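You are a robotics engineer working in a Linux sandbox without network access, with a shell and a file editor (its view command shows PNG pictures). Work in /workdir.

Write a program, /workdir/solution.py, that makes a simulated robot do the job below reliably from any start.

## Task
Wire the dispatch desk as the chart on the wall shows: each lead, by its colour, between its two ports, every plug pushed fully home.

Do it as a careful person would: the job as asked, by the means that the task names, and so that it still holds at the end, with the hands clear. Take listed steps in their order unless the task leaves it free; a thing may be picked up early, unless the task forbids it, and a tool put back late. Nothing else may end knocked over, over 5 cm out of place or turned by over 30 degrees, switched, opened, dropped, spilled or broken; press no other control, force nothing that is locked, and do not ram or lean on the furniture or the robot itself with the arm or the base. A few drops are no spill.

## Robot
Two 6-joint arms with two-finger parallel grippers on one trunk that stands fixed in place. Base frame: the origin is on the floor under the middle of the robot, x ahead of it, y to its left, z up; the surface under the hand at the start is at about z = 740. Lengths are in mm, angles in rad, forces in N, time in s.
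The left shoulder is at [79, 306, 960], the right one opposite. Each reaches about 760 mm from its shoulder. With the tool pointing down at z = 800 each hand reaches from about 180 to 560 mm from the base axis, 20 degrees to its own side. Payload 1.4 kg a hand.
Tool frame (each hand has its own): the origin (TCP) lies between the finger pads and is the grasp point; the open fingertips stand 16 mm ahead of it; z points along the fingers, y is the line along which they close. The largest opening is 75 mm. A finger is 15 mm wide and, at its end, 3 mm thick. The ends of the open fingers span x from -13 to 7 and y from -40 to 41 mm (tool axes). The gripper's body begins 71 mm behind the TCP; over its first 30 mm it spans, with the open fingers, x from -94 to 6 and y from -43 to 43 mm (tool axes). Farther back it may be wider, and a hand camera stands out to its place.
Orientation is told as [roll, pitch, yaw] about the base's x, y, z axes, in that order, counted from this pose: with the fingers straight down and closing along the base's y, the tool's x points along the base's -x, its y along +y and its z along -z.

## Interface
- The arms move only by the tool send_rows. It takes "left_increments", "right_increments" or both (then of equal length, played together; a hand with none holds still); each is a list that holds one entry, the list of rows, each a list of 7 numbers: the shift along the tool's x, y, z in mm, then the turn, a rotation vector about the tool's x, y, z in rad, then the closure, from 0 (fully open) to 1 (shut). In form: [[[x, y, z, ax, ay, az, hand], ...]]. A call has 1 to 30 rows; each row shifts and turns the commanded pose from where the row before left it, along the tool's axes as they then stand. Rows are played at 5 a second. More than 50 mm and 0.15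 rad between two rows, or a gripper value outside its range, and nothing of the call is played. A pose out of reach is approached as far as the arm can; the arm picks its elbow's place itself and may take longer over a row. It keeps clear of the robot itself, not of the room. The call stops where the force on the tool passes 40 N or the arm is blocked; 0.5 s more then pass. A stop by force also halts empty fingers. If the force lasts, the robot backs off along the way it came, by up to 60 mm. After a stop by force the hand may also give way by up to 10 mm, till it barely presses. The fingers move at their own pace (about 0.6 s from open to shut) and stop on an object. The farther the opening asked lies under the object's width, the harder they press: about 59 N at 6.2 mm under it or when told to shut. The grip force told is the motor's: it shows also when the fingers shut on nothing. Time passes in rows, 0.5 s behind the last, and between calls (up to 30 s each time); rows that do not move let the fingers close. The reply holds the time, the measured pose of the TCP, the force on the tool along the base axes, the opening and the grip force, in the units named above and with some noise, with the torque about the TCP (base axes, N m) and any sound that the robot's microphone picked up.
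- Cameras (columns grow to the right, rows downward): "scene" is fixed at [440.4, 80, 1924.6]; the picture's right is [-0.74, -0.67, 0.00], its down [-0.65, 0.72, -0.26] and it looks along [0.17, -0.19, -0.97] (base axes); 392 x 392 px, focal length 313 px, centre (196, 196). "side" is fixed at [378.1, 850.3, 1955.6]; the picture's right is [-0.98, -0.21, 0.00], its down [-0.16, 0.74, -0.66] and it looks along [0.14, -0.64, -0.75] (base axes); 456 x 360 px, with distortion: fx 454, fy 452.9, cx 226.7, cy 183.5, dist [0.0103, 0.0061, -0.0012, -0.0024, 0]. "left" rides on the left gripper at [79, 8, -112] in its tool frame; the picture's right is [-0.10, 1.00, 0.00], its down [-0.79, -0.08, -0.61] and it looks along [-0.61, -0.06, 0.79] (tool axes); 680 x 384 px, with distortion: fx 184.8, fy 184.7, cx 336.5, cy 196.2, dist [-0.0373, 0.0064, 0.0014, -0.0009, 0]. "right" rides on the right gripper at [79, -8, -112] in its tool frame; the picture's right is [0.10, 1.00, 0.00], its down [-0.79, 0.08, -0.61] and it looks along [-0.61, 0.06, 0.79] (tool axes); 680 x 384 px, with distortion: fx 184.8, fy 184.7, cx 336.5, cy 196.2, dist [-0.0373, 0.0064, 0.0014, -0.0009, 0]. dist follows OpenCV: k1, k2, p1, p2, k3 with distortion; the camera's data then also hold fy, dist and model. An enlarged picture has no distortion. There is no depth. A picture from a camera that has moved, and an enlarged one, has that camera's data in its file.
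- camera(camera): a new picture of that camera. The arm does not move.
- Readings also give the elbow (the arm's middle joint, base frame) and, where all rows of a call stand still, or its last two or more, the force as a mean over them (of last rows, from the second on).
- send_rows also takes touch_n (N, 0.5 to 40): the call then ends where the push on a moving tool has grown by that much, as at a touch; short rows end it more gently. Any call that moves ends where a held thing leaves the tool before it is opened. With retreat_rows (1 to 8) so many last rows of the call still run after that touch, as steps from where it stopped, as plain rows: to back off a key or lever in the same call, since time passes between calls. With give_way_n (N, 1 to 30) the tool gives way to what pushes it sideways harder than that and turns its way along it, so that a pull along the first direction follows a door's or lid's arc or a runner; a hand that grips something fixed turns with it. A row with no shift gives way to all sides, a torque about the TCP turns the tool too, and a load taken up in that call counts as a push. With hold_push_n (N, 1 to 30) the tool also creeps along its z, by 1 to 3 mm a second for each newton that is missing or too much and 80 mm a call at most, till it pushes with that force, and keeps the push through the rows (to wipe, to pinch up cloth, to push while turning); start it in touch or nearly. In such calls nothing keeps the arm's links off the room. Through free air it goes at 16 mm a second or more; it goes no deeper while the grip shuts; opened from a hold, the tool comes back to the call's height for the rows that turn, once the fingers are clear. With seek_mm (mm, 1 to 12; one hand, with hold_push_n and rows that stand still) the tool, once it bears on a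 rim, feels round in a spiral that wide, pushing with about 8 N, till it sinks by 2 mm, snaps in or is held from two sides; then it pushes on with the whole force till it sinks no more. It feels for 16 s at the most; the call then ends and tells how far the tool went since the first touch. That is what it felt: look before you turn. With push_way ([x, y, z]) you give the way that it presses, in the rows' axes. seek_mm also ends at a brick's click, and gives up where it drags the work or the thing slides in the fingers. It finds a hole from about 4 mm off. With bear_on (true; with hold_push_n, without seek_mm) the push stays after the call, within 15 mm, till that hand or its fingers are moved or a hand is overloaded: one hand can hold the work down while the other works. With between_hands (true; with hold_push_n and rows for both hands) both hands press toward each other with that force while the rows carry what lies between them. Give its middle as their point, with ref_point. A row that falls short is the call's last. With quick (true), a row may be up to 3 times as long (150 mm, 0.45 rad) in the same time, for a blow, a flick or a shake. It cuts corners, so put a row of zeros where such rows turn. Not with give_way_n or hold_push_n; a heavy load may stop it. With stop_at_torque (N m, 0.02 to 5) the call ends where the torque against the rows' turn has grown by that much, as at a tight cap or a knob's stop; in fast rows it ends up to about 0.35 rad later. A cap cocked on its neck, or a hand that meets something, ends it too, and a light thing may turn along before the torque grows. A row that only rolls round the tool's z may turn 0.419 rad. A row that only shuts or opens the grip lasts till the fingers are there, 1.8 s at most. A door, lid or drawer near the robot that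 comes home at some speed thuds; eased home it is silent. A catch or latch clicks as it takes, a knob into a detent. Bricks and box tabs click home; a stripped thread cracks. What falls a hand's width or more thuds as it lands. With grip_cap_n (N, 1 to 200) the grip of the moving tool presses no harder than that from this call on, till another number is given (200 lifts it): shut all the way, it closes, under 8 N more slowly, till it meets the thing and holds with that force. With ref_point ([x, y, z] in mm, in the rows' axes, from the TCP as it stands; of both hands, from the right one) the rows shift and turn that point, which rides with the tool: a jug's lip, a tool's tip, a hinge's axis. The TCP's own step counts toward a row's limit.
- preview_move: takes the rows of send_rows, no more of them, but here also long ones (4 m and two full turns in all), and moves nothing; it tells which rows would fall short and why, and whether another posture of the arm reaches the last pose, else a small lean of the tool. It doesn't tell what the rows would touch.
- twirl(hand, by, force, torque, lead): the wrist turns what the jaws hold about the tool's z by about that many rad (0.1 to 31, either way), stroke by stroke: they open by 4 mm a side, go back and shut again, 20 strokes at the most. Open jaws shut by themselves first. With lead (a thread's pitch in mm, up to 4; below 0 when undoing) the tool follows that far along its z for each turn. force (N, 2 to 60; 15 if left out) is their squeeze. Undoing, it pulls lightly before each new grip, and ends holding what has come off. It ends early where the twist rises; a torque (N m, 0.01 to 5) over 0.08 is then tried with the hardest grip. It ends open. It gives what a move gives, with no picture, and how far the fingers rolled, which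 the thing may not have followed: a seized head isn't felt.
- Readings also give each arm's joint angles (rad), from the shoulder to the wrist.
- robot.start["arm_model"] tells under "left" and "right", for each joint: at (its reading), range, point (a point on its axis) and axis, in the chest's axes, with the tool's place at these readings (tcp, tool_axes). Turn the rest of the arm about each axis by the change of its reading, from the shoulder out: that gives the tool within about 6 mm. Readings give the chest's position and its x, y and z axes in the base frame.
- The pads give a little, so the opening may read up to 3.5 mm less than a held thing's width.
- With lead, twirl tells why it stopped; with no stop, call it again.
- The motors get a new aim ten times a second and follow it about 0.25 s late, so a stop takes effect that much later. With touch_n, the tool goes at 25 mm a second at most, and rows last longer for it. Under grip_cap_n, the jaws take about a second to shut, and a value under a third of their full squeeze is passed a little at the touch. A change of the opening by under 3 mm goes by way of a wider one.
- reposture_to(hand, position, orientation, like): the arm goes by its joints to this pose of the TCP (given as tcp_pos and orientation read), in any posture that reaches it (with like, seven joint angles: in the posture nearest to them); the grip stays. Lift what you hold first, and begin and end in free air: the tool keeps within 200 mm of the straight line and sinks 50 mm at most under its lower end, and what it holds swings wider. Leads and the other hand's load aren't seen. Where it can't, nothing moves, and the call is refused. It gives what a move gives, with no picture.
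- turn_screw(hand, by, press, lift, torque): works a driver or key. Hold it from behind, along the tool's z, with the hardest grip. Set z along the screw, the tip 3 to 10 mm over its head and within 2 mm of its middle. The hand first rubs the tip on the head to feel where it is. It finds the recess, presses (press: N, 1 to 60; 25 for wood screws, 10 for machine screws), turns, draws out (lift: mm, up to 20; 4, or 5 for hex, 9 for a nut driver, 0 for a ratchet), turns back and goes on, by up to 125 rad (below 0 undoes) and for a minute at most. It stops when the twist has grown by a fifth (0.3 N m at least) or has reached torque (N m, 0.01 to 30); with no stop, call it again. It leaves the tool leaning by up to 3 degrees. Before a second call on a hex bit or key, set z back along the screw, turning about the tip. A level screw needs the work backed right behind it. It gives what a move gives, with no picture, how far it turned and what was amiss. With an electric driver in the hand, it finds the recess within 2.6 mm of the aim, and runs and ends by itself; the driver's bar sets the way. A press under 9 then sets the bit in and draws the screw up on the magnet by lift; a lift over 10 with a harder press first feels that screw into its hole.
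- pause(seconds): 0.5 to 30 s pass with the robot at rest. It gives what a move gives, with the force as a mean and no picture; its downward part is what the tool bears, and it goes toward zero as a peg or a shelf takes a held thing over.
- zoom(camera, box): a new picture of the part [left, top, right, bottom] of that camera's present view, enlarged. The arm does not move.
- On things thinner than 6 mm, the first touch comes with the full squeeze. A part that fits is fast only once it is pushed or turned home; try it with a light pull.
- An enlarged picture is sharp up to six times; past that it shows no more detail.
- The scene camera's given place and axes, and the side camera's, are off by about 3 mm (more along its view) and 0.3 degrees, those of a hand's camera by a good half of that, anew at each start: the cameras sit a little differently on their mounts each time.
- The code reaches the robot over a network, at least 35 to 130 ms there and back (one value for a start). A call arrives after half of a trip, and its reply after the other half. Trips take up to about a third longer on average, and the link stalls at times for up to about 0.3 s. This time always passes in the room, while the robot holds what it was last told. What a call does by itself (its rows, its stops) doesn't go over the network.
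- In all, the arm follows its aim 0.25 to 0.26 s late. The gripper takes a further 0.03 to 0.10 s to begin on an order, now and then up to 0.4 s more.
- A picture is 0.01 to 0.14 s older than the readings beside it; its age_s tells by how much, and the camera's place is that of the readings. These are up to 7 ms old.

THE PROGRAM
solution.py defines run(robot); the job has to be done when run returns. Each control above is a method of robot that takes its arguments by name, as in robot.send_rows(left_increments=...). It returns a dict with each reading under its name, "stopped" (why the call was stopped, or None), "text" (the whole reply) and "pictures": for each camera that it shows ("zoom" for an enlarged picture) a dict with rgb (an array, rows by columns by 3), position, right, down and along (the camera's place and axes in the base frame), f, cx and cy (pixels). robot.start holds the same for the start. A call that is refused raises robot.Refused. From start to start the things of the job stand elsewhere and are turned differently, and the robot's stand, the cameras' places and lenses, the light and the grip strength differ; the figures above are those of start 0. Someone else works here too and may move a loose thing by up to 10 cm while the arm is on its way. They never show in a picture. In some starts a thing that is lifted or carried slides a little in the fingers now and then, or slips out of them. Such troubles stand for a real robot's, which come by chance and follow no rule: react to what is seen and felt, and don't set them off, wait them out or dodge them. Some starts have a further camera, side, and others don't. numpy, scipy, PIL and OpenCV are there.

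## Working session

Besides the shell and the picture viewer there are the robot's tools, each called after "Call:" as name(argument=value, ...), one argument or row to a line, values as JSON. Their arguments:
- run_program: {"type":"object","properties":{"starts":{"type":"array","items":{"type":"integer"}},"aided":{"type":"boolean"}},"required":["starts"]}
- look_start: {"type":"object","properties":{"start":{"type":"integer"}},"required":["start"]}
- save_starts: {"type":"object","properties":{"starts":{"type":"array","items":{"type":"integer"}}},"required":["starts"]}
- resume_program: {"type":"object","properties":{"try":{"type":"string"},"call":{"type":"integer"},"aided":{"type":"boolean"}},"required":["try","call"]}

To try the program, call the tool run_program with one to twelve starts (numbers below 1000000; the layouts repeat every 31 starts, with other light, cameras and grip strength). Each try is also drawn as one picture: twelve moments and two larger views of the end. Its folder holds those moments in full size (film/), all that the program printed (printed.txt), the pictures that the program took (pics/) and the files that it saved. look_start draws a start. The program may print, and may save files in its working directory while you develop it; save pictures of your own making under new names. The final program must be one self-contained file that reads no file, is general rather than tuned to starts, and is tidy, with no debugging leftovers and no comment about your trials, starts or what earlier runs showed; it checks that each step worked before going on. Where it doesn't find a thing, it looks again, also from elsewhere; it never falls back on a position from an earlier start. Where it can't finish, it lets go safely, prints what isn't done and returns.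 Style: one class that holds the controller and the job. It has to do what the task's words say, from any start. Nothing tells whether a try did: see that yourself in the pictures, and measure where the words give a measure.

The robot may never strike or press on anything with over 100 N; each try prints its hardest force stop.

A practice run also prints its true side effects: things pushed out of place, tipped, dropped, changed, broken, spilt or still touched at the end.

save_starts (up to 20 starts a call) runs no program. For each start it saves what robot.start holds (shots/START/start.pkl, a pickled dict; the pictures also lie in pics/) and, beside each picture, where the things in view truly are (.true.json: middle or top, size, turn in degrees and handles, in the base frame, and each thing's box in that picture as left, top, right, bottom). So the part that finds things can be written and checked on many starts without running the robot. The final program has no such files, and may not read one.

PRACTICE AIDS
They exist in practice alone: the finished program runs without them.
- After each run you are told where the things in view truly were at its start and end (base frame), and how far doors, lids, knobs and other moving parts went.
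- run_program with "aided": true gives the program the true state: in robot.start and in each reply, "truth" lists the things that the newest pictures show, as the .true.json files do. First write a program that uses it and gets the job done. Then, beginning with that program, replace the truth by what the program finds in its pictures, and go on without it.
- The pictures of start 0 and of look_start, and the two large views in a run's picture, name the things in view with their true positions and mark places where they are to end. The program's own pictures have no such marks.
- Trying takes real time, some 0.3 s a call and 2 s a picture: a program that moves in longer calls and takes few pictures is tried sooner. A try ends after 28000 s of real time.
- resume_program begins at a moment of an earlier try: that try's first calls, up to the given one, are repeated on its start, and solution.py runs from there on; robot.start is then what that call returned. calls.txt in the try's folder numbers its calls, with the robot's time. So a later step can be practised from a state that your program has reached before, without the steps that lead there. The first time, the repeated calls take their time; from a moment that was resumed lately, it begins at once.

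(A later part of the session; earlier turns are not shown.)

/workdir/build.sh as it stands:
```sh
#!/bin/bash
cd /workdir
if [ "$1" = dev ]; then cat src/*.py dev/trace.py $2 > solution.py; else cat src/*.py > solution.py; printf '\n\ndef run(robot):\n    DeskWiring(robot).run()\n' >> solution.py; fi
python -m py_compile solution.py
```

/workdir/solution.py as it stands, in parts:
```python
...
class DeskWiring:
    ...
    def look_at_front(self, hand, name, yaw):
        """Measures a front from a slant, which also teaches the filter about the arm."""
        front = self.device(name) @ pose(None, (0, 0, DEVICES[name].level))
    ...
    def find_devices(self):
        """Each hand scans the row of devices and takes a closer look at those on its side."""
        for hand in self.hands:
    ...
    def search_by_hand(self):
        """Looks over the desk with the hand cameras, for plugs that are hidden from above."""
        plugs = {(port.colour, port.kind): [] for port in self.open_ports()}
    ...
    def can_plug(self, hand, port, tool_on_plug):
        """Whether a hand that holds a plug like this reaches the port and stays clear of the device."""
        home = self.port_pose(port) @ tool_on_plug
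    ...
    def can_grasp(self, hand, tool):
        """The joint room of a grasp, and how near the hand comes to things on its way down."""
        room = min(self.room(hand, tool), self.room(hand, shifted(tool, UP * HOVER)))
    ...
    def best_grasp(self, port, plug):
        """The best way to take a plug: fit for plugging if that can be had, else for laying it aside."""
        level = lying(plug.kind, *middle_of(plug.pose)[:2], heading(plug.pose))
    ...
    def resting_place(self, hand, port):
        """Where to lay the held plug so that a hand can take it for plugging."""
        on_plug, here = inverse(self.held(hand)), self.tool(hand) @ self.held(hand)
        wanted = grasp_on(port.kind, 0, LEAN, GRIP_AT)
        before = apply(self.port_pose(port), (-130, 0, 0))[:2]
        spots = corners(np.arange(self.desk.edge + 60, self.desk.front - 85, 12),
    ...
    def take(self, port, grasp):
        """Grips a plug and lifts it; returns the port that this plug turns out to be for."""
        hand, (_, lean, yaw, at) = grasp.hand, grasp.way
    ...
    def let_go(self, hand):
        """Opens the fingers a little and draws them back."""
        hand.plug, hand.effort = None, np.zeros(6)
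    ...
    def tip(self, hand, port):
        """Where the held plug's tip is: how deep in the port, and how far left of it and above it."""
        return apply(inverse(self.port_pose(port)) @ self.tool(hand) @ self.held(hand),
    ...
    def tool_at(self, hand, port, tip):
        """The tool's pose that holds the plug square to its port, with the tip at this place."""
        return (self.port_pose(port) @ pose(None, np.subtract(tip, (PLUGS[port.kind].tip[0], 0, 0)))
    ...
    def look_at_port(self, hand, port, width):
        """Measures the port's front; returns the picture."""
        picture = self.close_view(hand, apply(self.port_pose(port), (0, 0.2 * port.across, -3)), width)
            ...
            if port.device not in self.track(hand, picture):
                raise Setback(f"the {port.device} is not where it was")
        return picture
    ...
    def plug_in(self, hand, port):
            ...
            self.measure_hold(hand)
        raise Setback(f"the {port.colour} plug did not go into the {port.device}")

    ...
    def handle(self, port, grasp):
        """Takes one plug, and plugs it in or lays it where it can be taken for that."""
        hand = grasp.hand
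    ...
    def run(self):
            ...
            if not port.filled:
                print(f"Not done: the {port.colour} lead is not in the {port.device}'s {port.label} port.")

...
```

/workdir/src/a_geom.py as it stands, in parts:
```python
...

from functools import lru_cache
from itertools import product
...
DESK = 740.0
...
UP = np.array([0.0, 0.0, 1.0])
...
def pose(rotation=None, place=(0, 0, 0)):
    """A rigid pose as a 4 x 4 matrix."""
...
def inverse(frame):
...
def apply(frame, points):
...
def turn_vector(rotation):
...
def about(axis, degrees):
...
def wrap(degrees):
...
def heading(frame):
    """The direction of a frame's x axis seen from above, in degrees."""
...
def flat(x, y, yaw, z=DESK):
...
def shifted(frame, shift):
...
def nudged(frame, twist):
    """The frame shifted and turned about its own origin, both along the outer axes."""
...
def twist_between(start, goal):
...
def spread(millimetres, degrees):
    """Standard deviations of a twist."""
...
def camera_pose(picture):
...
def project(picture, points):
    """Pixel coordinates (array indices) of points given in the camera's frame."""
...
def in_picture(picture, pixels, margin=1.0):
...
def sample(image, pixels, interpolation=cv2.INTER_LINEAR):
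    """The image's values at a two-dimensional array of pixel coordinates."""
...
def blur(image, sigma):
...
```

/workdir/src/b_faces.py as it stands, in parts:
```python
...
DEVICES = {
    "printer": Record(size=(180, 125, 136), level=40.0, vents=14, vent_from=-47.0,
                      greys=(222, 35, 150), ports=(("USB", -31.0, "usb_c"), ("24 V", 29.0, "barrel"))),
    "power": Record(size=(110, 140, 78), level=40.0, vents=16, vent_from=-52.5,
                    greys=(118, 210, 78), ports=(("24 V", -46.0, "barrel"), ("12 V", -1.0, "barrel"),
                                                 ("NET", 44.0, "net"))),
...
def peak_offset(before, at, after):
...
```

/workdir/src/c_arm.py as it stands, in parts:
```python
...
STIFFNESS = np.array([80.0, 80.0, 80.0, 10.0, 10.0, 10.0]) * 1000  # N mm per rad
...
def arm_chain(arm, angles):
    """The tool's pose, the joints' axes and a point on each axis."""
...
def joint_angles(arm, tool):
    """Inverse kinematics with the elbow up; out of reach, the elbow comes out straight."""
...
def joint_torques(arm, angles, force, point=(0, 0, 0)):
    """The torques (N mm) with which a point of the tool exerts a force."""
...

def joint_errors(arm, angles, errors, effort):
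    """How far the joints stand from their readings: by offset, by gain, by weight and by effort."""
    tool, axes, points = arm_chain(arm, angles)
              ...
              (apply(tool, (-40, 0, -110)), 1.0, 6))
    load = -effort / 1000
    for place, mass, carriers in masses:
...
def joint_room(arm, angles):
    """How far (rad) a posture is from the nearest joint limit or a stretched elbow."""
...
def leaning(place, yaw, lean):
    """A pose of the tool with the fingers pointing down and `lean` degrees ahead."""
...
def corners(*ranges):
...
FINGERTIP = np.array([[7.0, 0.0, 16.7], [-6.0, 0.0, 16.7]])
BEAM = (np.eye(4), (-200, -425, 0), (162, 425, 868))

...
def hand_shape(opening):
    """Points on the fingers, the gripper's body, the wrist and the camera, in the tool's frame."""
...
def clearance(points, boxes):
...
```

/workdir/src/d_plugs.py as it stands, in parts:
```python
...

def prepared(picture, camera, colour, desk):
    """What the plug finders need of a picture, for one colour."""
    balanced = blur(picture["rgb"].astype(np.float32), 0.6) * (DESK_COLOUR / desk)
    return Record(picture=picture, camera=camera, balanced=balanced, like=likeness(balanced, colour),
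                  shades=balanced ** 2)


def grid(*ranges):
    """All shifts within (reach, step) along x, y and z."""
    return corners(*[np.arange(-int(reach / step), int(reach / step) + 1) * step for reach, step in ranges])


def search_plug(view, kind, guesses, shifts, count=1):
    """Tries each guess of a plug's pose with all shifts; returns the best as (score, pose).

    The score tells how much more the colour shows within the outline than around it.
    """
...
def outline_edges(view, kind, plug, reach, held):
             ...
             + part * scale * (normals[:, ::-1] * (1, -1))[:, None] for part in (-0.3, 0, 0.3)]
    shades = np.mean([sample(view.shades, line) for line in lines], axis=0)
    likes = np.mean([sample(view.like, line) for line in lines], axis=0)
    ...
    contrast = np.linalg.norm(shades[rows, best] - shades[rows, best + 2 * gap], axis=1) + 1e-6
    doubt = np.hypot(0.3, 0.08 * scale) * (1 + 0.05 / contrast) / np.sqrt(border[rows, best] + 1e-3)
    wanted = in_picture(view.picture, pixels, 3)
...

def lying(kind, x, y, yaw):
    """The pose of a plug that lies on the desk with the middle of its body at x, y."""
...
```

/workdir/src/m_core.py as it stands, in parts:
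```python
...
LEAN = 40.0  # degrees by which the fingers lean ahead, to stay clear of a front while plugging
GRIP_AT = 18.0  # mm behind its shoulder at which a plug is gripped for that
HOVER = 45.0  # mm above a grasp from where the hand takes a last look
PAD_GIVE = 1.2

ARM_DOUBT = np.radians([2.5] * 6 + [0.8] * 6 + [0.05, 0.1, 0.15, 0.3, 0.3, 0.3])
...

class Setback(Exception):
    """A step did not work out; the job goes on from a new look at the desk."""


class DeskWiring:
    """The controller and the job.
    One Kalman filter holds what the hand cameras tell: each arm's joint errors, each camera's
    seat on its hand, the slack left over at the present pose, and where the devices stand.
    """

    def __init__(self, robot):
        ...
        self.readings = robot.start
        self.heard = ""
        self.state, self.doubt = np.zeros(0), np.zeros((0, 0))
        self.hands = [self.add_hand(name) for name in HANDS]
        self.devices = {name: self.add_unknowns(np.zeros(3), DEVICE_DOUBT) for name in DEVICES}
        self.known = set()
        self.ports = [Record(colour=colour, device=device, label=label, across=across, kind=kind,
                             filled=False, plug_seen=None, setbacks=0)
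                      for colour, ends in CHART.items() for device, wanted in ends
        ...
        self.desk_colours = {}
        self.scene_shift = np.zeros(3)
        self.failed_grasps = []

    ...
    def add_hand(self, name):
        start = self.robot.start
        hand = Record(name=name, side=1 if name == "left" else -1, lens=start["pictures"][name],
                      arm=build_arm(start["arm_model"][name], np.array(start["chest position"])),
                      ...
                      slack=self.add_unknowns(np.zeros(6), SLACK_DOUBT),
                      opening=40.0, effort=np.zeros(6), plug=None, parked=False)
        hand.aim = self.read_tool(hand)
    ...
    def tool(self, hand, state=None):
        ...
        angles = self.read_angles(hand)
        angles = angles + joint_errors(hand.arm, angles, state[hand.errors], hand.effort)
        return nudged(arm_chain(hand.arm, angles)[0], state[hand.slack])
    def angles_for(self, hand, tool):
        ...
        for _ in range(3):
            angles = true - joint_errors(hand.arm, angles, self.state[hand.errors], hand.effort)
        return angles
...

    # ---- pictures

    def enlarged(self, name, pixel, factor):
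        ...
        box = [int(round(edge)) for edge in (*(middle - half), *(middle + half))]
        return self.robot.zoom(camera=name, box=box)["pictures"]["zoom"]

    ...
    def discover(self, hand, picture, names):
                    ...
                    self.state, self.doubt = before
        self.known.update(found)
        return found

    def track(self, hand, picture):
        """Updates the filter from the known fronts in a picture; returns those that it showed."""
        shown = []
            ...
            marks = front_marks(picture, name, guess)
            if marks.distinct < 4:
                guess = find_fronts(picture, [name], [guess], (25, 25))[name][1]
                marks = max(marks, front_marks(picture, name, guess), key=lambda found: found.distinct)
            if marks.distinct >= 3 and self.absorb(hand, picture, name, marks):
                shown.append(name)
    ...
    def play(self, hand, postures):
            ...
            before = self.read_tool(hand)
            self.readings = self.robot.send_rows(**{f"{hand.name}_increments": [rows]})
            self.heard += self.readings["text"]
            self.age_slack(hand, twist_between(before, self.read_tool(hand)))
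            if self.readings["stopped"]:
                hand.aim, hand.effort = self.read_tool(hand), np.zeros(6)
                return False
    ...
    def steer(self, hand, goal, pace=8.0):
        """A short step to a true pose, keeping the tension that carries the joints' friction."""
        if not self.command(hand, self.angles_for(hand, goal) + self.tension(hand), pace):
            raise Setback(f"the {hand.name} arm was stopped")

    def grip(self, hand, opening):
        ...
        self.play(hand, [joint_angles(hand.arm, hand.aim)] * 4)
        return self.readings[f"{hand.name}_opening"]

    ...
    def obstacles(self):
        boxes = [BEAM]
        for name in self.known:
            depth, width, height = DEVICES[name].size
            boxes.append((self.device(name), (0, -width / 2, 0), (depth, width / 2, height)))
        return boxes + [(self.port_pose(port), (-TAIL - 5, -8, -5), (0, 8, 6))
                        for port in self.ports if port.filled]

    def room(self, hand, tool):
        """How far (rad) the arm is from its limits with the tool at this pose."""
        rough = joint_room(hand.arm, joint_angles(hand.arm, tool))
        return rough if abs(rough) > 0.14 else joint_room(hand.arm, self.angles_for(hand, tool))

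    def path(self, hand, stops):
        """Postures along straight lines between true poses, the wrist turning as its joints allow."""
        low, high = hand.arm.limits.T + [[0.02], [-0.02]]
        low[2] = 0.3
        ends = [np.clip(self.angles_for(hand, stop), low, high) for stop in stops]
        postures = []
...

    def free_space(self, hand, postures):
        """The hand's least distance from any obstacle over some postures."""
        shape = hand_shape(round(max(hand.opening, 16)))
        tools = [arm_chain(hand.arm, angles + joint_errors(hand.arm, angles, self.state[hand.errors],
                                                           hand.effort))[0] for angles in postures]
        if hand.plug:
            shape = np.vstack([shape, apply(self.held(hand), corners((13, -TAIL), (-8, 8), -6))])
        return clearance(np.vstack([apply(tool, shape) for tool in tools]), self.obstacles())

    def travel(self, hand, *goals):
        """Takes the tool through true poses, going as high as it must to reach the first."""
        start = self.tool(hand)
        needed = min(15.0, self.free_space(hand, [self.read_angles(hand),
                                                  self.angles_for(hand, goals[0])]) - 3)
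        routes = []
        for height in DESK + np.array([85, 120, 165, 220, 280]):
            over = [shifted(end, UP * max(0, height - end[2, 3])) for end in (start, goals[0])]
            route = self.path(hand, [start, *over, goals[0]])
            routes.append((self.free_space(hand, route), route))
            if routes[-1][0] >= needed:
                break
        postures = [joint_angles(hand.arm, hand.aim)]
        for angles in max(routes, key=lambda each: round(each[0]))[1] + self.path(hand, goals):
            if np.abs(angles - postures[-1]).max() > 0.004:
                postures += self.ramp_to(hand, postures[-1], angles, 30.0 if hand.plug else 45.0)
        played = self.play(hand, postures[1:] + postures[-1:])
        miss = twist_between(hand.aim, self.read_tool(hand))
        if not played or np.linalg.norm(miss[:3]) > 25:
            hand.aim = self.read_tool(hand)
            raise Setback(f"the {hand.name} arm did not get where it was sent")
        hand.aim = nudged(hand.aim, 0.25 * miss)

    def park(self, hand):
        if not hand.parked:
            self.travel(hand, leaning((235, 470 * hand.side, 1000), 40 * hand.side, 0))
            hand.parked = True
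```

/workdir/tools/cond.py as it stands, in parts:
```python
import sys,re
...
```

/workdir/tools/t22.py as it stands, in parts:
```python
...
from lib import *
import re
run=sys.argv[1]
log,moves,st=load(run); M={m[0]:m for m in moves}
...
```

View /workdir/view/a.png

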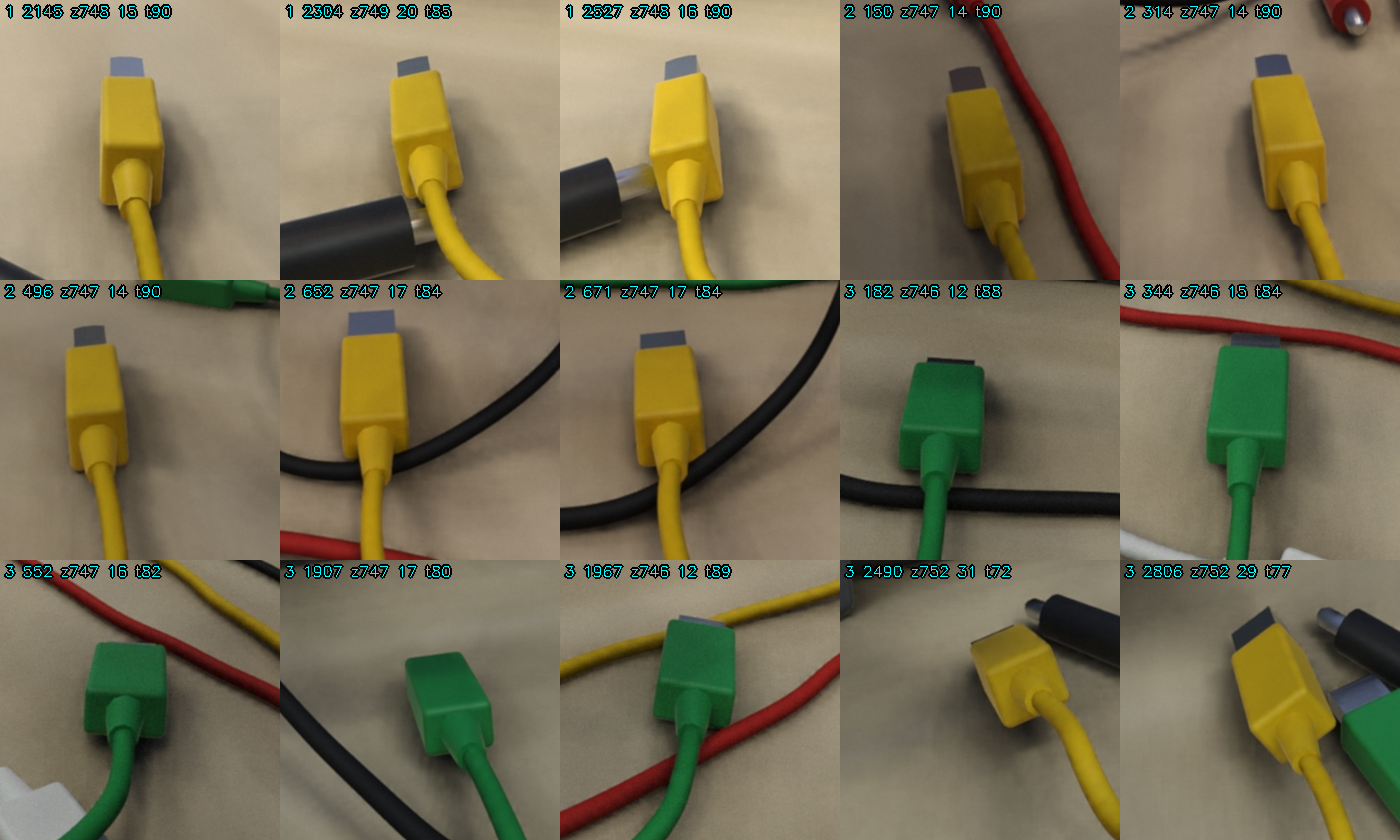

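```bash
cd /workdir && for r in "182 195" "344 352" "552 562" "1907 1918" "2490 2505" "2806 2816" "2824 2834" "3228 3240" "3259 3275" "3561 3575"; do python tools/cond.py 011_start3 $r 'lying|grip|hold ->|look_at_port' | sed 's/\(computer\|printer\|scale\).*//' | head -4; done; for r in "2145 2156" "2304 2315"; do python tools/cond.py 011_start1 $r 'lying|grip|hold ->|look_at_port'| sed 's/\(computer\|printer\|scale\).*//' | head -4; done
```

```text
[182 248] look_at_lying -> usb_a 0.96 [ 420.12 -194.64 744.32 0.07 1.96 6.65] TRUE [425, -207, 746] yaw 5 tilt 88 
[187 255] grip -> 0 15.6 z 1.3 [-2.7, -1.5, 5.1] 
[189 256] measure_hold -> 0.99 [ 21.81 0.42 -12.09 -0.12 2.23 0.01] 
[191 258] look_at_port -> [-52.38 -1.78 36.86] [ 511.72 -187.99 1.13] TRUE [445, -224, 815] yaw 2 tilt 90 
[344 432] look_at_lying -> usb_a 0.98 [ 325.81 -288.37 744.08 -1.38 4.73 22.06] TRUE [328, -299, 746] yaw 21 tilt 84 
[349 439] grip -> 0 16 z 2.1 [-2.2, 0.1, 10.9] 
[552 712] look_at_lying -> usb_a 0.94 [ 324.01 -285.34 745.88 -4.61 6.51 58.14] TRUE [327, -297, 747] yaw 57 tilt 82 
[557 719] grip -> 0 16 z 1.9 [-1.1, 0, 3.5] 
[559 720] measure_hold -> 0.83 [ 21.71 0.01 -12.7 -0.33 8.3 -0.07] 
[561 725] look_at_port -> [-53.54 -3.19 36.56] [ 510.9 -187.74 1.14] TRUE [443, -226, 816] yaw 2 tilt 91 
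[1907 2243] look_at_lying -> usb_c 0.96 [409.75 -72.42 746.72 0.5 10. -3.35] TRUE [421, -81, 747] yaw -4 tilt 80 
[1913 2250] grip -> 0 12.9 z -0.6 [-2.4, 0.3, 1.4] 
[1915 2252] measure_hold -> 0.79 [ 19.91 0.51 -12.64 -0.1 14.07 -0.01] 
[1917 2256] look_at_port -> [-51.9 -0.02 30.05] [499.65 134.23 7.58] TRUE [440, 147, 812] yaw 6 tilt 94 
[2490 2900] look_at_lying -> net 0.84 [ 439.22 -101.37 754.5 -9.17 18.18 -15.85] TRUE [451, -108, 752] yaw -15 tilt 72 
[2497 2908] grip -> 0 13.7 z 2.4 [0.5, -0.5, -0.4] 
[2499 2910] measure_hold -> 0.68 [32.94 -0.08 -7.02 1.24 10.96 -0.13] 
[2501 2912] look_at_port -> [-52.5 1.22 36.77] [ 526. -176.32 -6.13] TRUE [460, -108, 815] yaw -10 tilt 82 
[2806 3273] look_at_lying -> net 0.72 [436.92 -83.24 753.55 5.69 9.13 -3.59] TRUE [448, -89, 752] yaw 2 tilt 77 
[2811 3279] grip -> 0 17.1 z 9.8 [-1.6, 0.9, 1.1] 
[2812 3280] grip -> 25.1 25.1 z 9.5 [-0.4, 0.4, 1.9] 
[2814 3283] grip -> 0 16.7 z 10.2 [-0.4, 0.2, -0.1] 
[2824 3305] look_at_lying -> net 0.79 [461.57 -85.61 743.37 2.68 0.24 4.33] TRUE [456, -92, 753] yaw 2 tilt 71 
[2828 3311] grip -> 0 13.3 z 3.9 [-0.6, 0.1, 1.4] 
[2833 3321] grip -> 24.9 25.1 z 5.6 [0.4, 0.3, 0.4] 
[3231 3775] look_at_lying -> net 0.92 [303.07 -45.23 752.91 -8.34 -11.88 116.46] TRUE [313, -52, 748] yaw -65 tilt 90 
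[3237 3782] grip -> 0 13.3 z 4.4 [0.3, 0, 1.1] 
[3262 3835] look_at_lying -> net 0.71 [ 464.03 -175.26 750.79 -3.15 6.49 -54.51] TRUE [473, -183, 751] yaw -58 tilt 82 
[3269 3844] grip -> 0 17.5 z -0.3 [-0.7, 1.7, 0.2] 
[3270 3845] grip -> 25.5 25.5 z -0.3 [-1, 1.6, 0.7] 
[3272 3848] grip -> 0 17.5 z -0 [-0.9, 0.8, 1.2] 
[3563 4245] look_at_lying -> net 0.68 [412.72 -63.47 754.66 -1.33 9.7 28.82] TRUE [430, -71, 750] yaw -155 tilt 86 
[3569 4253] grip -> 0 17.5 z 6 [-1.1, -0.3, 1.2] 
[3570 4254] grip -> 25.5 25.5 z 5.3 [-0.2, 0.2, 0.5] 
[3572 4257] grip -> 0 12.9 z 7.4 [-0.4, 0.3, 0] 
[2145 2681] look_at_lying -> net 0.89 [378.75 192.65 736.03 10.88 -5.39 71.1 ] TRUE [388, 180, 748] yaw 71 tilt 90 
[2149 2687] grip -> 0 11.5 z -0.5 [-1.7, 0.5, 4.5] 
[2151 2688] measure_hold -> 0.74 [ 27.74 -0.49 -21.43 1.35 8.01 0.15] 
[2153 2693] look_at_port -> [-52.25 0.39 34.75] [506.43 174.38 -0. ] TRUE [422, 130, 823] yaw -92 tilt 99 
[2304 2866] look_at_lying -> net 0.87 [407.78 155.57 737.06 -4.68 -10.69 25.3 ] TRUE [404, 146, 749] yaw 175 tilt 85 
[2308 2872] grip -> 0 11.3 z -0.5 [-0.7, -0.4, 3.1] 
[2310 2873] measure_hold -> 0.73 [ 16.92 0.21 -15.11 1.67 15.94 -0.28] 
[2312 2876] look_at_port -> [-54.57 -2.83 35.7 ] [507.39 177.97 0.61] TRUE [427, 127, 816] yaw -89 tilt 98 
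```

```bash
cd /workdir && mkdir -p old && cp -r src old/src011 && python - <<'E'
p='/workdir/src/d_plugs.py'; s=open(p).read()
a=s.index('def prepared('); b=s.index('def grid(')
s=s[:a]+'''def prepared(picture, camera, colour, desk):
    """What the plug finders need of a picture, for one colour."""
    balanced = blur(picture["rgb"].astype(np.float32), 0.6) * (DESK_COLOUR / desk)
    return Record(picture=picture, camera=camera, balanced=balanced, like=likeness(balanced, colour))


def seen_at(view, image, points):
    """One of a view's images at a two-dimensional array of points; zero where they are out of sight."""
    local = apply(inverse(view.camera), points)
    pixels = project(view.picture, local)
    values = sample(image, pixels)
    values[~in_picture(view.picture, pixels) | (local[..., 2] < 40)] = 0
    return values


'''+s[b:]
a=s.index('    shades = np.mean('); b=s.index('    doubt = np.hypot(0.3')
s=s[:a]+'''    shades = np.mean([sample(view.balanced, line) for line in lines], axis=0)
    likes = np.mean([sample(view.like, line) for line in lines], axis=0)
    dim, light = np.sqrt(shades + 0.02) * 1.5, shades ** 2
    strength, slope = (np.linalg.norm(ndimage.gaussian_filter1d(values, 1.3, axis=1, order=1), axis=2)[:, gap:-gap]
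                       for values in (dim, light))
    border = likes[:, :-2 * gap] * (1.25 - likes[:, 2 * gap:])
    rows, best = np.arange(len(places)), (strength * border)[:, 1:-1].argmax(1) + 1
    for _ in range(3):
        best = np.clip(best + np.argmax([slope[rows, best + k] for k in (-1, 0, 1)], axis=0) - 1,
                       1, 2 * span - 1)
    offset = best - span + np.clip(peak_offset(*[slope[rows, best + k] for k in (-1, 0, 1)]), -1, 1)
    contrast = np.linalg.norm(dim[rows, best] - dim[rows, best + 2 * gap], axis=1) + 1e-6
'''+s[b:]
a=s.index('def lying(')
s=s[:a]+'''def turned(middle, yaw, pitch=0.0, roll=0.0):
    """The pose of a plug by the middle of its body; a pitch above zero dips the tip."""
    return pose(about("z", yaw) @ about("y", pitch) @ about("x", roll), middle) @ pose(None, (BODY / 2, 0, 0))


def lying(kind, place, yaw, pitch=0.0, roll=0.0):
    """The pose of a plug that rests on the desk with the middle of its body over a place."""
    plug = turned((*place[:2], DESK), yaw, pitch, roll)
    return shifted(plug, UP * (DESK - apply(plug, np.vstack(plug_parts(kind)[:3]))[:, 2].min()))


def middle_of(plug):
    return apply(plug, (-BODY / 2, 0, 0))


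def attitude(plug):
    """A plug's yaw, pitch and roll in degrees; both ways up count as the same."""
    yaw, pitch, roll = Rotation.from_matrix(plug[:3, :3]).as_euler("ZYX", degrees=True)
    return yaw, pitch, wrap(2 * roll) / 2


def desk_points(low, high):
    """A millimetre grid at the height of a lying plug's middle, indexed by x and y."""
    x, y = np.meshgrid(np.arange(low[0], high[0]), np.arange(low[1], high[1]), indexing="ij")
    return np.stack([x, y, np.full(x.shape, DESK + 5.5)], -1)


def outline_score(view, kind, plug):
    return search_plug(view, kind, [plug], np.zeros((1, 3)))[0][0]


def fit_lying(view, kind, guesses, shifts, count=3):
    """The best fit of a lying plug near some guesses; its merit is 1 where all of it shows."""
    rays = np.array([[(-TAIL - run * np.cos(bend), run * np.sin(bend), -1) for run in (3, 7, 11, 15)]
                     for bend in np.linspace(-0.5, 0.5, 9)])
    best = Record(kind=kind, pose=guesses[0], merit=0.0)
    for score, guess in search_plug(view, kind, guesses, shifts, count):
        if score > 0.25:
            fit = fit_plug(view, kind, guess, guess, spread([6, 6, 3], [6, 4, 10]))
            level = turned(middle_of(fit.pose), *attitude(fit.pose)[:2])
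            fit.merit = (0.45 * outline_score(view, kind, fit.pose) + 0.35 * fit.quality
                         + 0.2 * seen_at(view, view.like, apply(level, rays)).mean(1).max())
            best = max(best, fit, key=lambda each: each.merit)
    return best


def fit_tilted(view, level_fit):
    """The better of a level fit and the best fit of that plug tipped or rolled."""
    if not 0 < level_fit.merit < 0.96:
        return level_fit
    kind, middle = level_fit.kind, middle_of(level_fit.pose)
    rolls = (0,) if kind == "barrel" else (0, 22, -22, 45, -45, 68, -68, 90)
    guesses = [lying(kind, middle, heading(level_fit.pose) + yaw, pitch, roll)
               for yaw, pitch, roll in product((-6, 0, 6), (-8, 0, 9, 18), rolls)]
    fit = fit_lying(view, kind, guesses, grid((14, 1.0), (14, 1.0), (0, 1)), 6)
    return fit if fit.merit > level_fit.merit + 0.02 else level_fit


def find_lying(view, kind, points, allowed):
    """The plugs of a view's colour that lie on the allowed part of a grid of desk points."""
    thick = blur(seen_at(view, view.like, points) * allowed, 3.5)
    blobs = blur(thick, 2) - blur(thick, 12)
    peaks = np.argwhere((blobs == ndimage.maximum_filter(blobs, 17)) & (blobs > 0.2) & (thick > 0.52))
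    fits = [fit_lying(view, kind, [lying(kind, points[tuple(peak)], yaw) for yaw in range(0, 360, 12)],
                      grid((10, 1.25), (10, 1.25), (0, 1)))
            for peak in sorted(peaks, key=lambda at: -blobs[tuple(at)])[:6]]
    return [fit for fit in fits if fit.merit > 0.58]


def find_cable(like, points):
    """Places along the thin lines in a map of one colour, with the lines' directions in degrees."""
    xx, xy, yy = (ndimage.gaussian_filter(like, 2.5, order) for order in ((2, 0), (1, 1), (0, 2)))
    ridge = np.hypot(xx - yy, 2 * xy) - xx - yy
    on = (ridge > 0.08) & (ridge > 0.93 * ndimage.maximum_filter(ridge, 5)) & (blur(like, 4) < 0.5)
    return points[on], np.degrees(np.arctan2(2 * xy, xx - yy)[on] / 2)


def same_plug(one, other):
    along, across = np.abs(about("z", -heading(one)) @ (middle_of(other) - middle_of(one)))[:2]
    return along < 24 and across < 9


def grasp_on(height, yaw, lean, at):
    """The tool's pose on a plug: fingertips level with its underside, `at` mm behind the shoulder."""
    tool = leaning((0, 0, 0), yaw, lean)
    tips = apply(tool, FINGERTIP)
    touch = np.average(tips, axis=0, weights=np.exp(-tips[:, 2] / 5))
    return shifted(tool, (-at - touch[0], 0, -height / 2 - tips[:, 2].min()))
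'''
open(p,'w').write(s)

p='/workdir/src/c_arm.py'; s=open(p).read()
s=s.replace("BEAM = (np.eye(4), (-200, -425, 0), (162, 425, 868))","BEAM = (np.eye(4), (-200, -435, 0), (172, 435, 876))  # where the robot keeps its hands out")
open(p,'w').write(s)

p='/workdir/src/m_core.py'; s=open(p).read()
def rep(a,b):
    global s
    assert s.count(a)==1,(a,s.count(a)); s=s.replace(a,b)
rep('''GRIP_AT = 18.0''','GRIP_AT = 19.0')
rep('''PAD_GIVE = 1.2
''','''PAD_GIVE = 1.1  # mm by which the opening reads less than a held plug's width
FLEX = 0.3  # mm by which the readings run ahead of the plug for each newton of push
''')
rep('''class Setback(Exception):
    """A step did not work out; the job goes on from a new look at the desk."""


''','')
rep('''seat on its hand, the slack left over at the present pose, and where the devices stand.
''','''seat on its hand, the slack left over at the present pose, and where the devices stand.
    A step that does not work out raises RuntimeError, and the job goes on from a new look.
''')
rep('''        self.heard = ""
''','''        self.heard = set()
''')
rep('''        self.known = set()
''','''        self.known, self.sought = set(), set(DEVICES)
''')
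rep("filled=False, plug_seen=None, setbacks=0)","filled=False, inspected=False, plug_seen=None, rolls=0)")
rep('''        self.scene_shift = np.zeros(3)
''','''        self.setbacks = dict.fromkeys(CHART, 0)
''')
rep("opening=40.0, effort=np.zeros(6), plug=None","opening=40.0, plug=None")
s=s.replace(", state[hand.errors], hand.effort)",", state[hand.errors])").replace("self.state[hand.errors], hand.effort)","self.state[hand.errors])")
rep('''        return self.robot.zoom(camera=name, box=box)["pictures"]["zoom"]''','''        return self.listen(self.robot.zoom(camera=name, box=box))["pictures"]["zoom"]''')
rep('''    # ---- pictures
''','''    # ---- sounds and pictures

    def listen(self, reply):
        self.heard.update(re.findall(r"\\b(snap|pop)\\b", reply["text"]))
        return reply
''')
rep('''        self.known.update(found)
''','''        self.known.update(found)
        self.sought.difference_update(found)
''')
rep('''    def track(self, hand, picture):
        """Updates the filter from the known fronts in a picture; returns those that it showed."""''','''    def track(self, hand, picture, fresh=None):
        """Updates the filter from the known fronts in a picture; returns those that it showed.

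        The front named as `fresh` has just been measured, so that its vents alone will do.
        """''')
rep('''            if marks.distinct < 4:
''','''            sure = name == fresh and len(marks.places) >= 6
            if marks.distinct < 4 and not sure:
''')
rep("if marks.distinct >= 3 and self.absorb","if (sure or marks.distinct >= 3) and self.absorb")
rep('''            self.readings = self.robot.send_rows(**{f"{hand.name}_increments": [rows]})
            self.heard += self.readings["text"]
''','''            self.readings = self.listen(self.robot.send_rows(**{f"{hand.name}_increments": [rows]}))
''')
rep('''            if self.readings["stopped"]:
                hand.aim, hand.effort = self.read_tool(hand), np.zeros(6)''','''            if self.readings["stopped"] or "out of reach" in self.readings["text"]:
                hand.aim = self.read_tool(hand)''')
rep('''        boxes = [BEAM]
        for name in self.known:
            depth, width, height = DEVICES[name].size
            boxes.append((self.device(name), (0, -width / 2, 0), (depth, width / 2, height)))
        return boxes + [(self.port_pose(port), (-TAIL - 5, -8, -5), (0, 8, 6))
                        for port in self.ports if port.filled]
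''','''        """The devices and the plugs in them, as boxes."""
        boxes = []
        for name in sorted(self.known):
            depth, width, height = DEVICES[name].size
            boxes.append((self.device(name), (0, -width / 2, 0), (depth, width / 2, height)))
        return boxes + [(self.port_pose(port), (-TAIL - 2, -9, -6), (0, 9, 6))
                        for port in self.ports if port.filled]
''')
a=s.index('    def room('); b=s.index('    def path(')
s=s[:a]+'''    def room(self, hand, tool):
        """How far (rad) the arm is from its limits with the tool at this pose; 100 mm count as 1."""
        room = joint_room(hand.arm, joint_angles(hand.arm, tool))
        if room < -0.14:
            return room
        angles = self.angles_for(hand, tool)
        return min(joint_room(hand.arm, angles),
                   clearance(apply(arm_chain(hand.arm, angles)[0], hand_shape(16)), [BEAM]) / 100)

'''+s[b:]
a=s.index('    def free_space(')
s=s[:a]+'''    def free_space(self, hand, postures):
        """The hand's least distance from any obstacle over some postures."""
        def swept(all_angles):
            return np.vstack([apply(arm_chain(hand.arm, angles)[0], shape) for angles in all_angles])

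        shape = hand_shape(round(max(hand.opening, 16)))
        if hand.plug:
            shape = np.vstack([shape, apply(self.held(hand), corners((13, -TAIL), (-8, 8), -6))])
        true = [angles + joint_errors(hand.arm, angles, self.state[hand.errors]) for angles in postures]
        return min(clearance(swept(true), self.obstacles()), 3 * clearance(swept(postures), [BEAM]))

    def travel(self, hand, goal, lowest=80.0):
        """Takes the tool to a true pose, `lowest` mm over the desk or as much higher as it must."""
        start = self.tool(hand)
        needed = min(15.0, self.free_space(hand, [self.read_angles(hand), self.angles_for(hand, goal)]) - 3)
        routes = []
        for height in DESK + lowest + np.array([0, 35, 80, 135, 190]):
            over = [shifted(end, UP * max(0, height - end[2, 3])) for end in (start, goal)]
            route = self.path(hand, [start, *over, goal])
            routes.append((self.free_space(hand, route), route))
            if routes[-1][0] >= needed:
                break
        postures = [joint_angles(hand.arm, hand.aim)]
        for angles in max(routes, key=lambda each: round(each[0]))[1]:
            if np.abs(angles - postures[-1]).max() > 0.004:
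                postures += self.ramp_to(hand, postures[-1], angles, 30.0 if hand.plug else 45.0)
        played = self.play(hand, postures[1:] + postures[-1:])
        miss = twist_between(hand.aim, self.read_tool(hand))
        if not played or np.linalg.norm(miss[:3]) > 25:
            hand.aim = self.read_tool(hand)
            self.check_hold(hand)
            raise RuntimeError(f"the {hand.name} arm did not get where it was sent")
        hand.aim = nudged(hand.aim, 0.25 * miss)
        self.check_hold(hand)

    def park(self):
        """Takes both hands out of the view from above."""
        for hand in self.hands:
            if not hand.parked:
                self.travel(hand, leaning((235, 470 * hand.side, 1000), 40 * hand.side, 0))
                hand.parked = True

    def held(self, hand):
        """The held plug's pose in the tool's frame."""
        return self.camera_on_tool(hand) @ hand.plug.in_camera

    def check_hold(self, hand):
        if hand.plug and self.readings[f"{hand.name}_opening"] < hand.plug.least_opening:
            colour, hand.plug = hand.plug.colour, None
            raise RuntimeError(f"the {colour} plug slipped out of the fingers")
'''
rep('''        if not self.command(hand, self.angles_for(hand, goal) + self.tension(hand), pace):
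            raise Setback(f"the {hand.name} arm was stopped")''','''        played = self.command(hand, self.angles_for(hand, goal) + self.tension(hand), pace)
        self.check_hold(hand)
        if not played:
            raise RuntimeError(f"the {hand.name} arm was stopped")''')
open(p,'w').write(s)

p='/workdir/src/c_arm.py'; s=open(p).read()
rep('''def joint_errors(arm, angles, errors, effort):
    """How far the joints stand from their readings: by offset, by gain, by weight and by effort."""''','''def joint_errors(arm, angles, errors):
    """How far the joints stand from their readings: by offset, by gain and by the arm's weight."""''')
rep("load = -effort / 1000","load = np.zeros(6)")
open(p,'w').write(s)
p='/workdir/src/a_geom.py'; s=open(p).read()
rep("from functools import","import re\nfrom functools import")
open(p,'w').write(s)
E
cat > src/n_job.py <<'E'

    # ---- finding the devices

    def look_at_front(self, hand, name, yaw):
        """Measures a front from a slant, which also teaches the filter about the arm."""
        front = apply(self.device(name), (0, 0, DEVICES[name].level))
        for slant in (yaw, yaw / 2, 0):
            tool = leaning(front + about("z", slant) @ (-115, 0, 80), slant, 35)
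            if self.room(hand, tool) > 0.05 and clearance(apply(tool, hand_shape(40)), self.obstacles()) > 15:
                self.travel(hand, tool)
                self.track(hand, self.close_view(hand, front, 320))
                return

    def find_devices(self):
        """Each hand scans the row of devices and takes a closer look at those on its side."""
        for across, hand in product((170, 20, 320, 450), self.hands):
            if self.sought or across == 170:
                self.park()
                self.travel(hand, leaning((350, across * hand.side, DESK + 165), 0, 38))
                picture = self.close_view(hand, apply(self.tool(hand), (-45, 0, 190)), 600)
                shown = self.track(hand, picture)
                self.sought.difference_update(shown)
                if self.sought:
                    shown += self.discover(hand, picture, sorted(self.sought))
                shown.sort(key=lambda name: -hand.side * self.device(name)[1, 3])
                for name, yaw in zip(shown, (45, -45)):
                    self.look_at_front(hand, name, yaw * hand.side)
        self.sought.clear()

    # ---- mapping the desk

    def shadows(self, camera, points):
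        """The part of a grid of desk points that the obstacles hide from a camera."""
        hidden, eye = np.zeros(points.shape[:2], np.uint8), camera[:3, 3]
        for frame, low, high in self.obstacles():
            rays = apply(frame, corners(*zip(low, high))) - eye
            spots = eye + rays * (points[0, 0, 2] - eye[2]) / rays[:, 2:] - points[0, 0]
            cv2.fillConvexPoly(hidden, cv2.convexHull(np.int32(spots[:, 1::-1].round())), 1)
        return hidden > 0

    def survey(self):
        """Maps the desk before the devices from above, with the devices as landmarks."""
        def mosaic():
            top = np.zeros(points.shape, np.float32)
            for tile in tiles:
                view = self.view("scene", tile.picture, tile.camera, "black")
                top[:, tile.own] = seen_at(view, view.balanced, points[:, tile.own])
            tints = np.log(blur(top, 1.0) / DESK_COLOUR + 0.01)
            return top, (np.ptp(tints, axis=2) < 0.1) & (tints[..., 1] > -0.8)

        self.park()
        fronts = np.array([self.device(name)[:2, 3] for name in self.known])
        low = np.round(fronts.min(0) - (310, 230))
        points = desk_points(low, np.round(fronts.max(0) + (60, 200)))
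        scene = self.robot.start["pictures"]["scene"]
        pixels, tiles = project(scene, apply(inverse(camera_pose(scene)), points)), []
        for own in np.array_split(np.arange(points.shape[1]), 3):
            wide = slice(max(own[0] - 35, 0), own[-1] + 35)
            first, last = pixels[:, wide].min((0, 1)), pixels[:, wide].max((0, 1))
            picture = self.enlarged("scene", (first + last) / 2, len(scene["rgb"]) / (last - first).max())
            tiles.append(Record(picture=picture, camera=camera_pose(picture), own=own, wide=wide))
        hidden = self.shadows(camera_pose(scene), points)
        scores = cv2.matchTemplate(np.float32(~mosaic()[1]), np.float32(hidden[28:-28, 28:-28]), cv2.TM_SQDIFF)
        for tile in tiles:
            tile.camera[:2, 3] += np.subtract(28, cv2.minMaxLoc(scores)[2][::-1])
        top, bare = mosaic()
        edge = np.argmax(bare.mean(1) > 0.6)
        things = ndimage.maximum_filter(ndimage.uniform_filter(np.float32(bare | hidden), 31) < 0.04, 35)
        free = ~ndimage.maximum_filter(hidden, 5) & ~things & (points[..., 0] >= low[0] + edge)
        self.desk = Record(points=points, tiles=tiles, free=free, edge=low[0] + edge, front=np.median(fronts[:, 0]),
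                           leads={colour: np.float32(likeness(top, colour) * (free & top.any(2)))
                                  for colour in CHART})

    def on_map(self, image, points):
        spots = np.atleast_2d(points)[None, :, :2] - self.desk.points[0, 0, :2]
        return sample(np.float32(image), spots[..., ::-1])[0]

    def distance_map(self, colour):
        """How far each place on the desk is from all but the lead of this colour."""
        others = sum(lead for name, lead in self.desk.leads.items() if name != colour)
        return ndimage.distance_transform_edt(self.desk.free & (blur(others, 1.0) < 0.4))

    def search_from_above(self, colour):
        """The loose plugs of a colour in the last survey's pictures."""
        plugs = []
        for tile, kind in product(self.desk.tiles, {port.kind for port in self.open_ports(colour)}):
            plugs += find_lying(self.view("scene", tile.picture, tile.camera, colour), kind,
                                self.desk.points[:, tile.wide], self.desk.free[:, tile.wide])
        return plugs

    def search_by_hand(self, colour):
        """Looks over the desk with the hand cameras, for plugs that are hidden from above."""
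        points, plugs = self.desk.points, []
        for hand in self.hands:
            hand.opening = 75.0
            for y in np.linspace(*points[0, [0, -1], 1], 9)[1::2]:
                if y * hand.side >= 0:
                    self.travel(hand, leaning((self.desk.front - 110, y, DESK + 190), 0, 8))
                    picture = self.close_view(hand, (self.desk.front - 120, y, DESK), 520)
                    self.track(hand, picture)
                    view = self.view(hand.name, picture, self.camera(hand), colour)
                    allowed = (points[..., 0] > self.desk.edge - 10) & ~self.shadows(view.camera, points)
                    for kind in {port.kind for port in self.open_ports(colour)}:
                        plugs += find_lying(view, kind, points, allowed)
            self.park()
        return plugs

    # ---- planning

    def open_ports(self, colour):
        return [port for port in self.ports
                if port.colour == colour and not port.filled and port.device in self.known]

    def partner(self, port):
        return next(other for other in self.ports if other.colour == port.colour and other is not port)

    def next_lead(self):
        """A lead that is begun comes first, then those near the devices or with plugs that roll over easily."""
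        def cost(colour):
            ports, places = self.open_ports(colour), self.desk.points[blur(self.desk.leads[colour], 1.0) > 0.6]
            begun = len(ports) == 1 or any(port.plug_seen is not None for port in ports)
            distance = self.desk.front - np.median(places[:, 0]) if len(places) else 300
            return distance * (0.6 if ports[0].kind == "net" else 1) - 250 * begun + 35 * self.setbacks[colour]

        return min((colour for colour in CHART if self.open_ports(colour) and self.setbacks[colour] < 12),
                   key=cost, default=None)

    def assign(self, colour, plugs):
        """Pairs a lead's open ports with the plugs that are to go into them."""
        def misfit(port, plug):
            place = middle_of(plug.pose)
            cost = 300 * (1 - plug.merit) + 0.00015 * min(abs(place[1] - self.port_pose(port)[1, 3]), 600) ** 2
            if port.plug_seen is not None:
                cost += 0.4 * min(np.linalg.norm(place - port.plug_seen), 120)
            return cost + 70 * sum(same_plug(plug.pose, old.plug) for old in self.failed_grasps if old.phantom)

        options = [[(port, plug) for plug in plugs if plug.kind == port.kind] for port in self.open_ports(colour)]
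        choices = [[pair] for pairs in options for pair in pairs]
        if len(options) == 2:
            choices += [[one, other] for one, other in product(*options)
                        if not same_plug(one[1].pose, other[1].pose)]
        return min([[]] + choices, key=lambda choice: sum(misfit(*pair) - 230 for pair in choice))

    def can_plug(self, hand, port, tool_on_plug):
        """Whether a hand that holds a plug like this reaches the port and stays clear of the device."""
        home = self.port_pose(port) @ tool_on_plug
        before = self.port_pose(port) @ pose(None, (-60, 0, 25)) @ tool_on_plug
        shape = apply(home, hand_shape(16))
        return (self.room(hand, home) > 0.12 and self.room(hand, before) > 0.05
                and clearance(shape, self.obstacles()) > 0.5 and shape[:, 2].min() > DESK + 10)

    def can_grasp(self, hand, tool):
        """The joint room of a grasp, and how near the hand comes to things on its way down."""
        room = self.room(hand, tool)
        if room >= 0.06:
            room = min(room, self.room(hand, shifted(tool, UP * HOVER)))
        if room < 0.06:
            return room, -99.0
        shape = apply(tool, hand_shape(28))
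        return room, clearance(np.vstack([shape + UP * rise for rise in range(0, 80, 10)]), self.obstacles())

    def clutter(self, colour, kind, plug, at):
        """How much else lies where the fingers would grip a plug, from 0 to 1."""
        half = PLUGS[kind].width / 2
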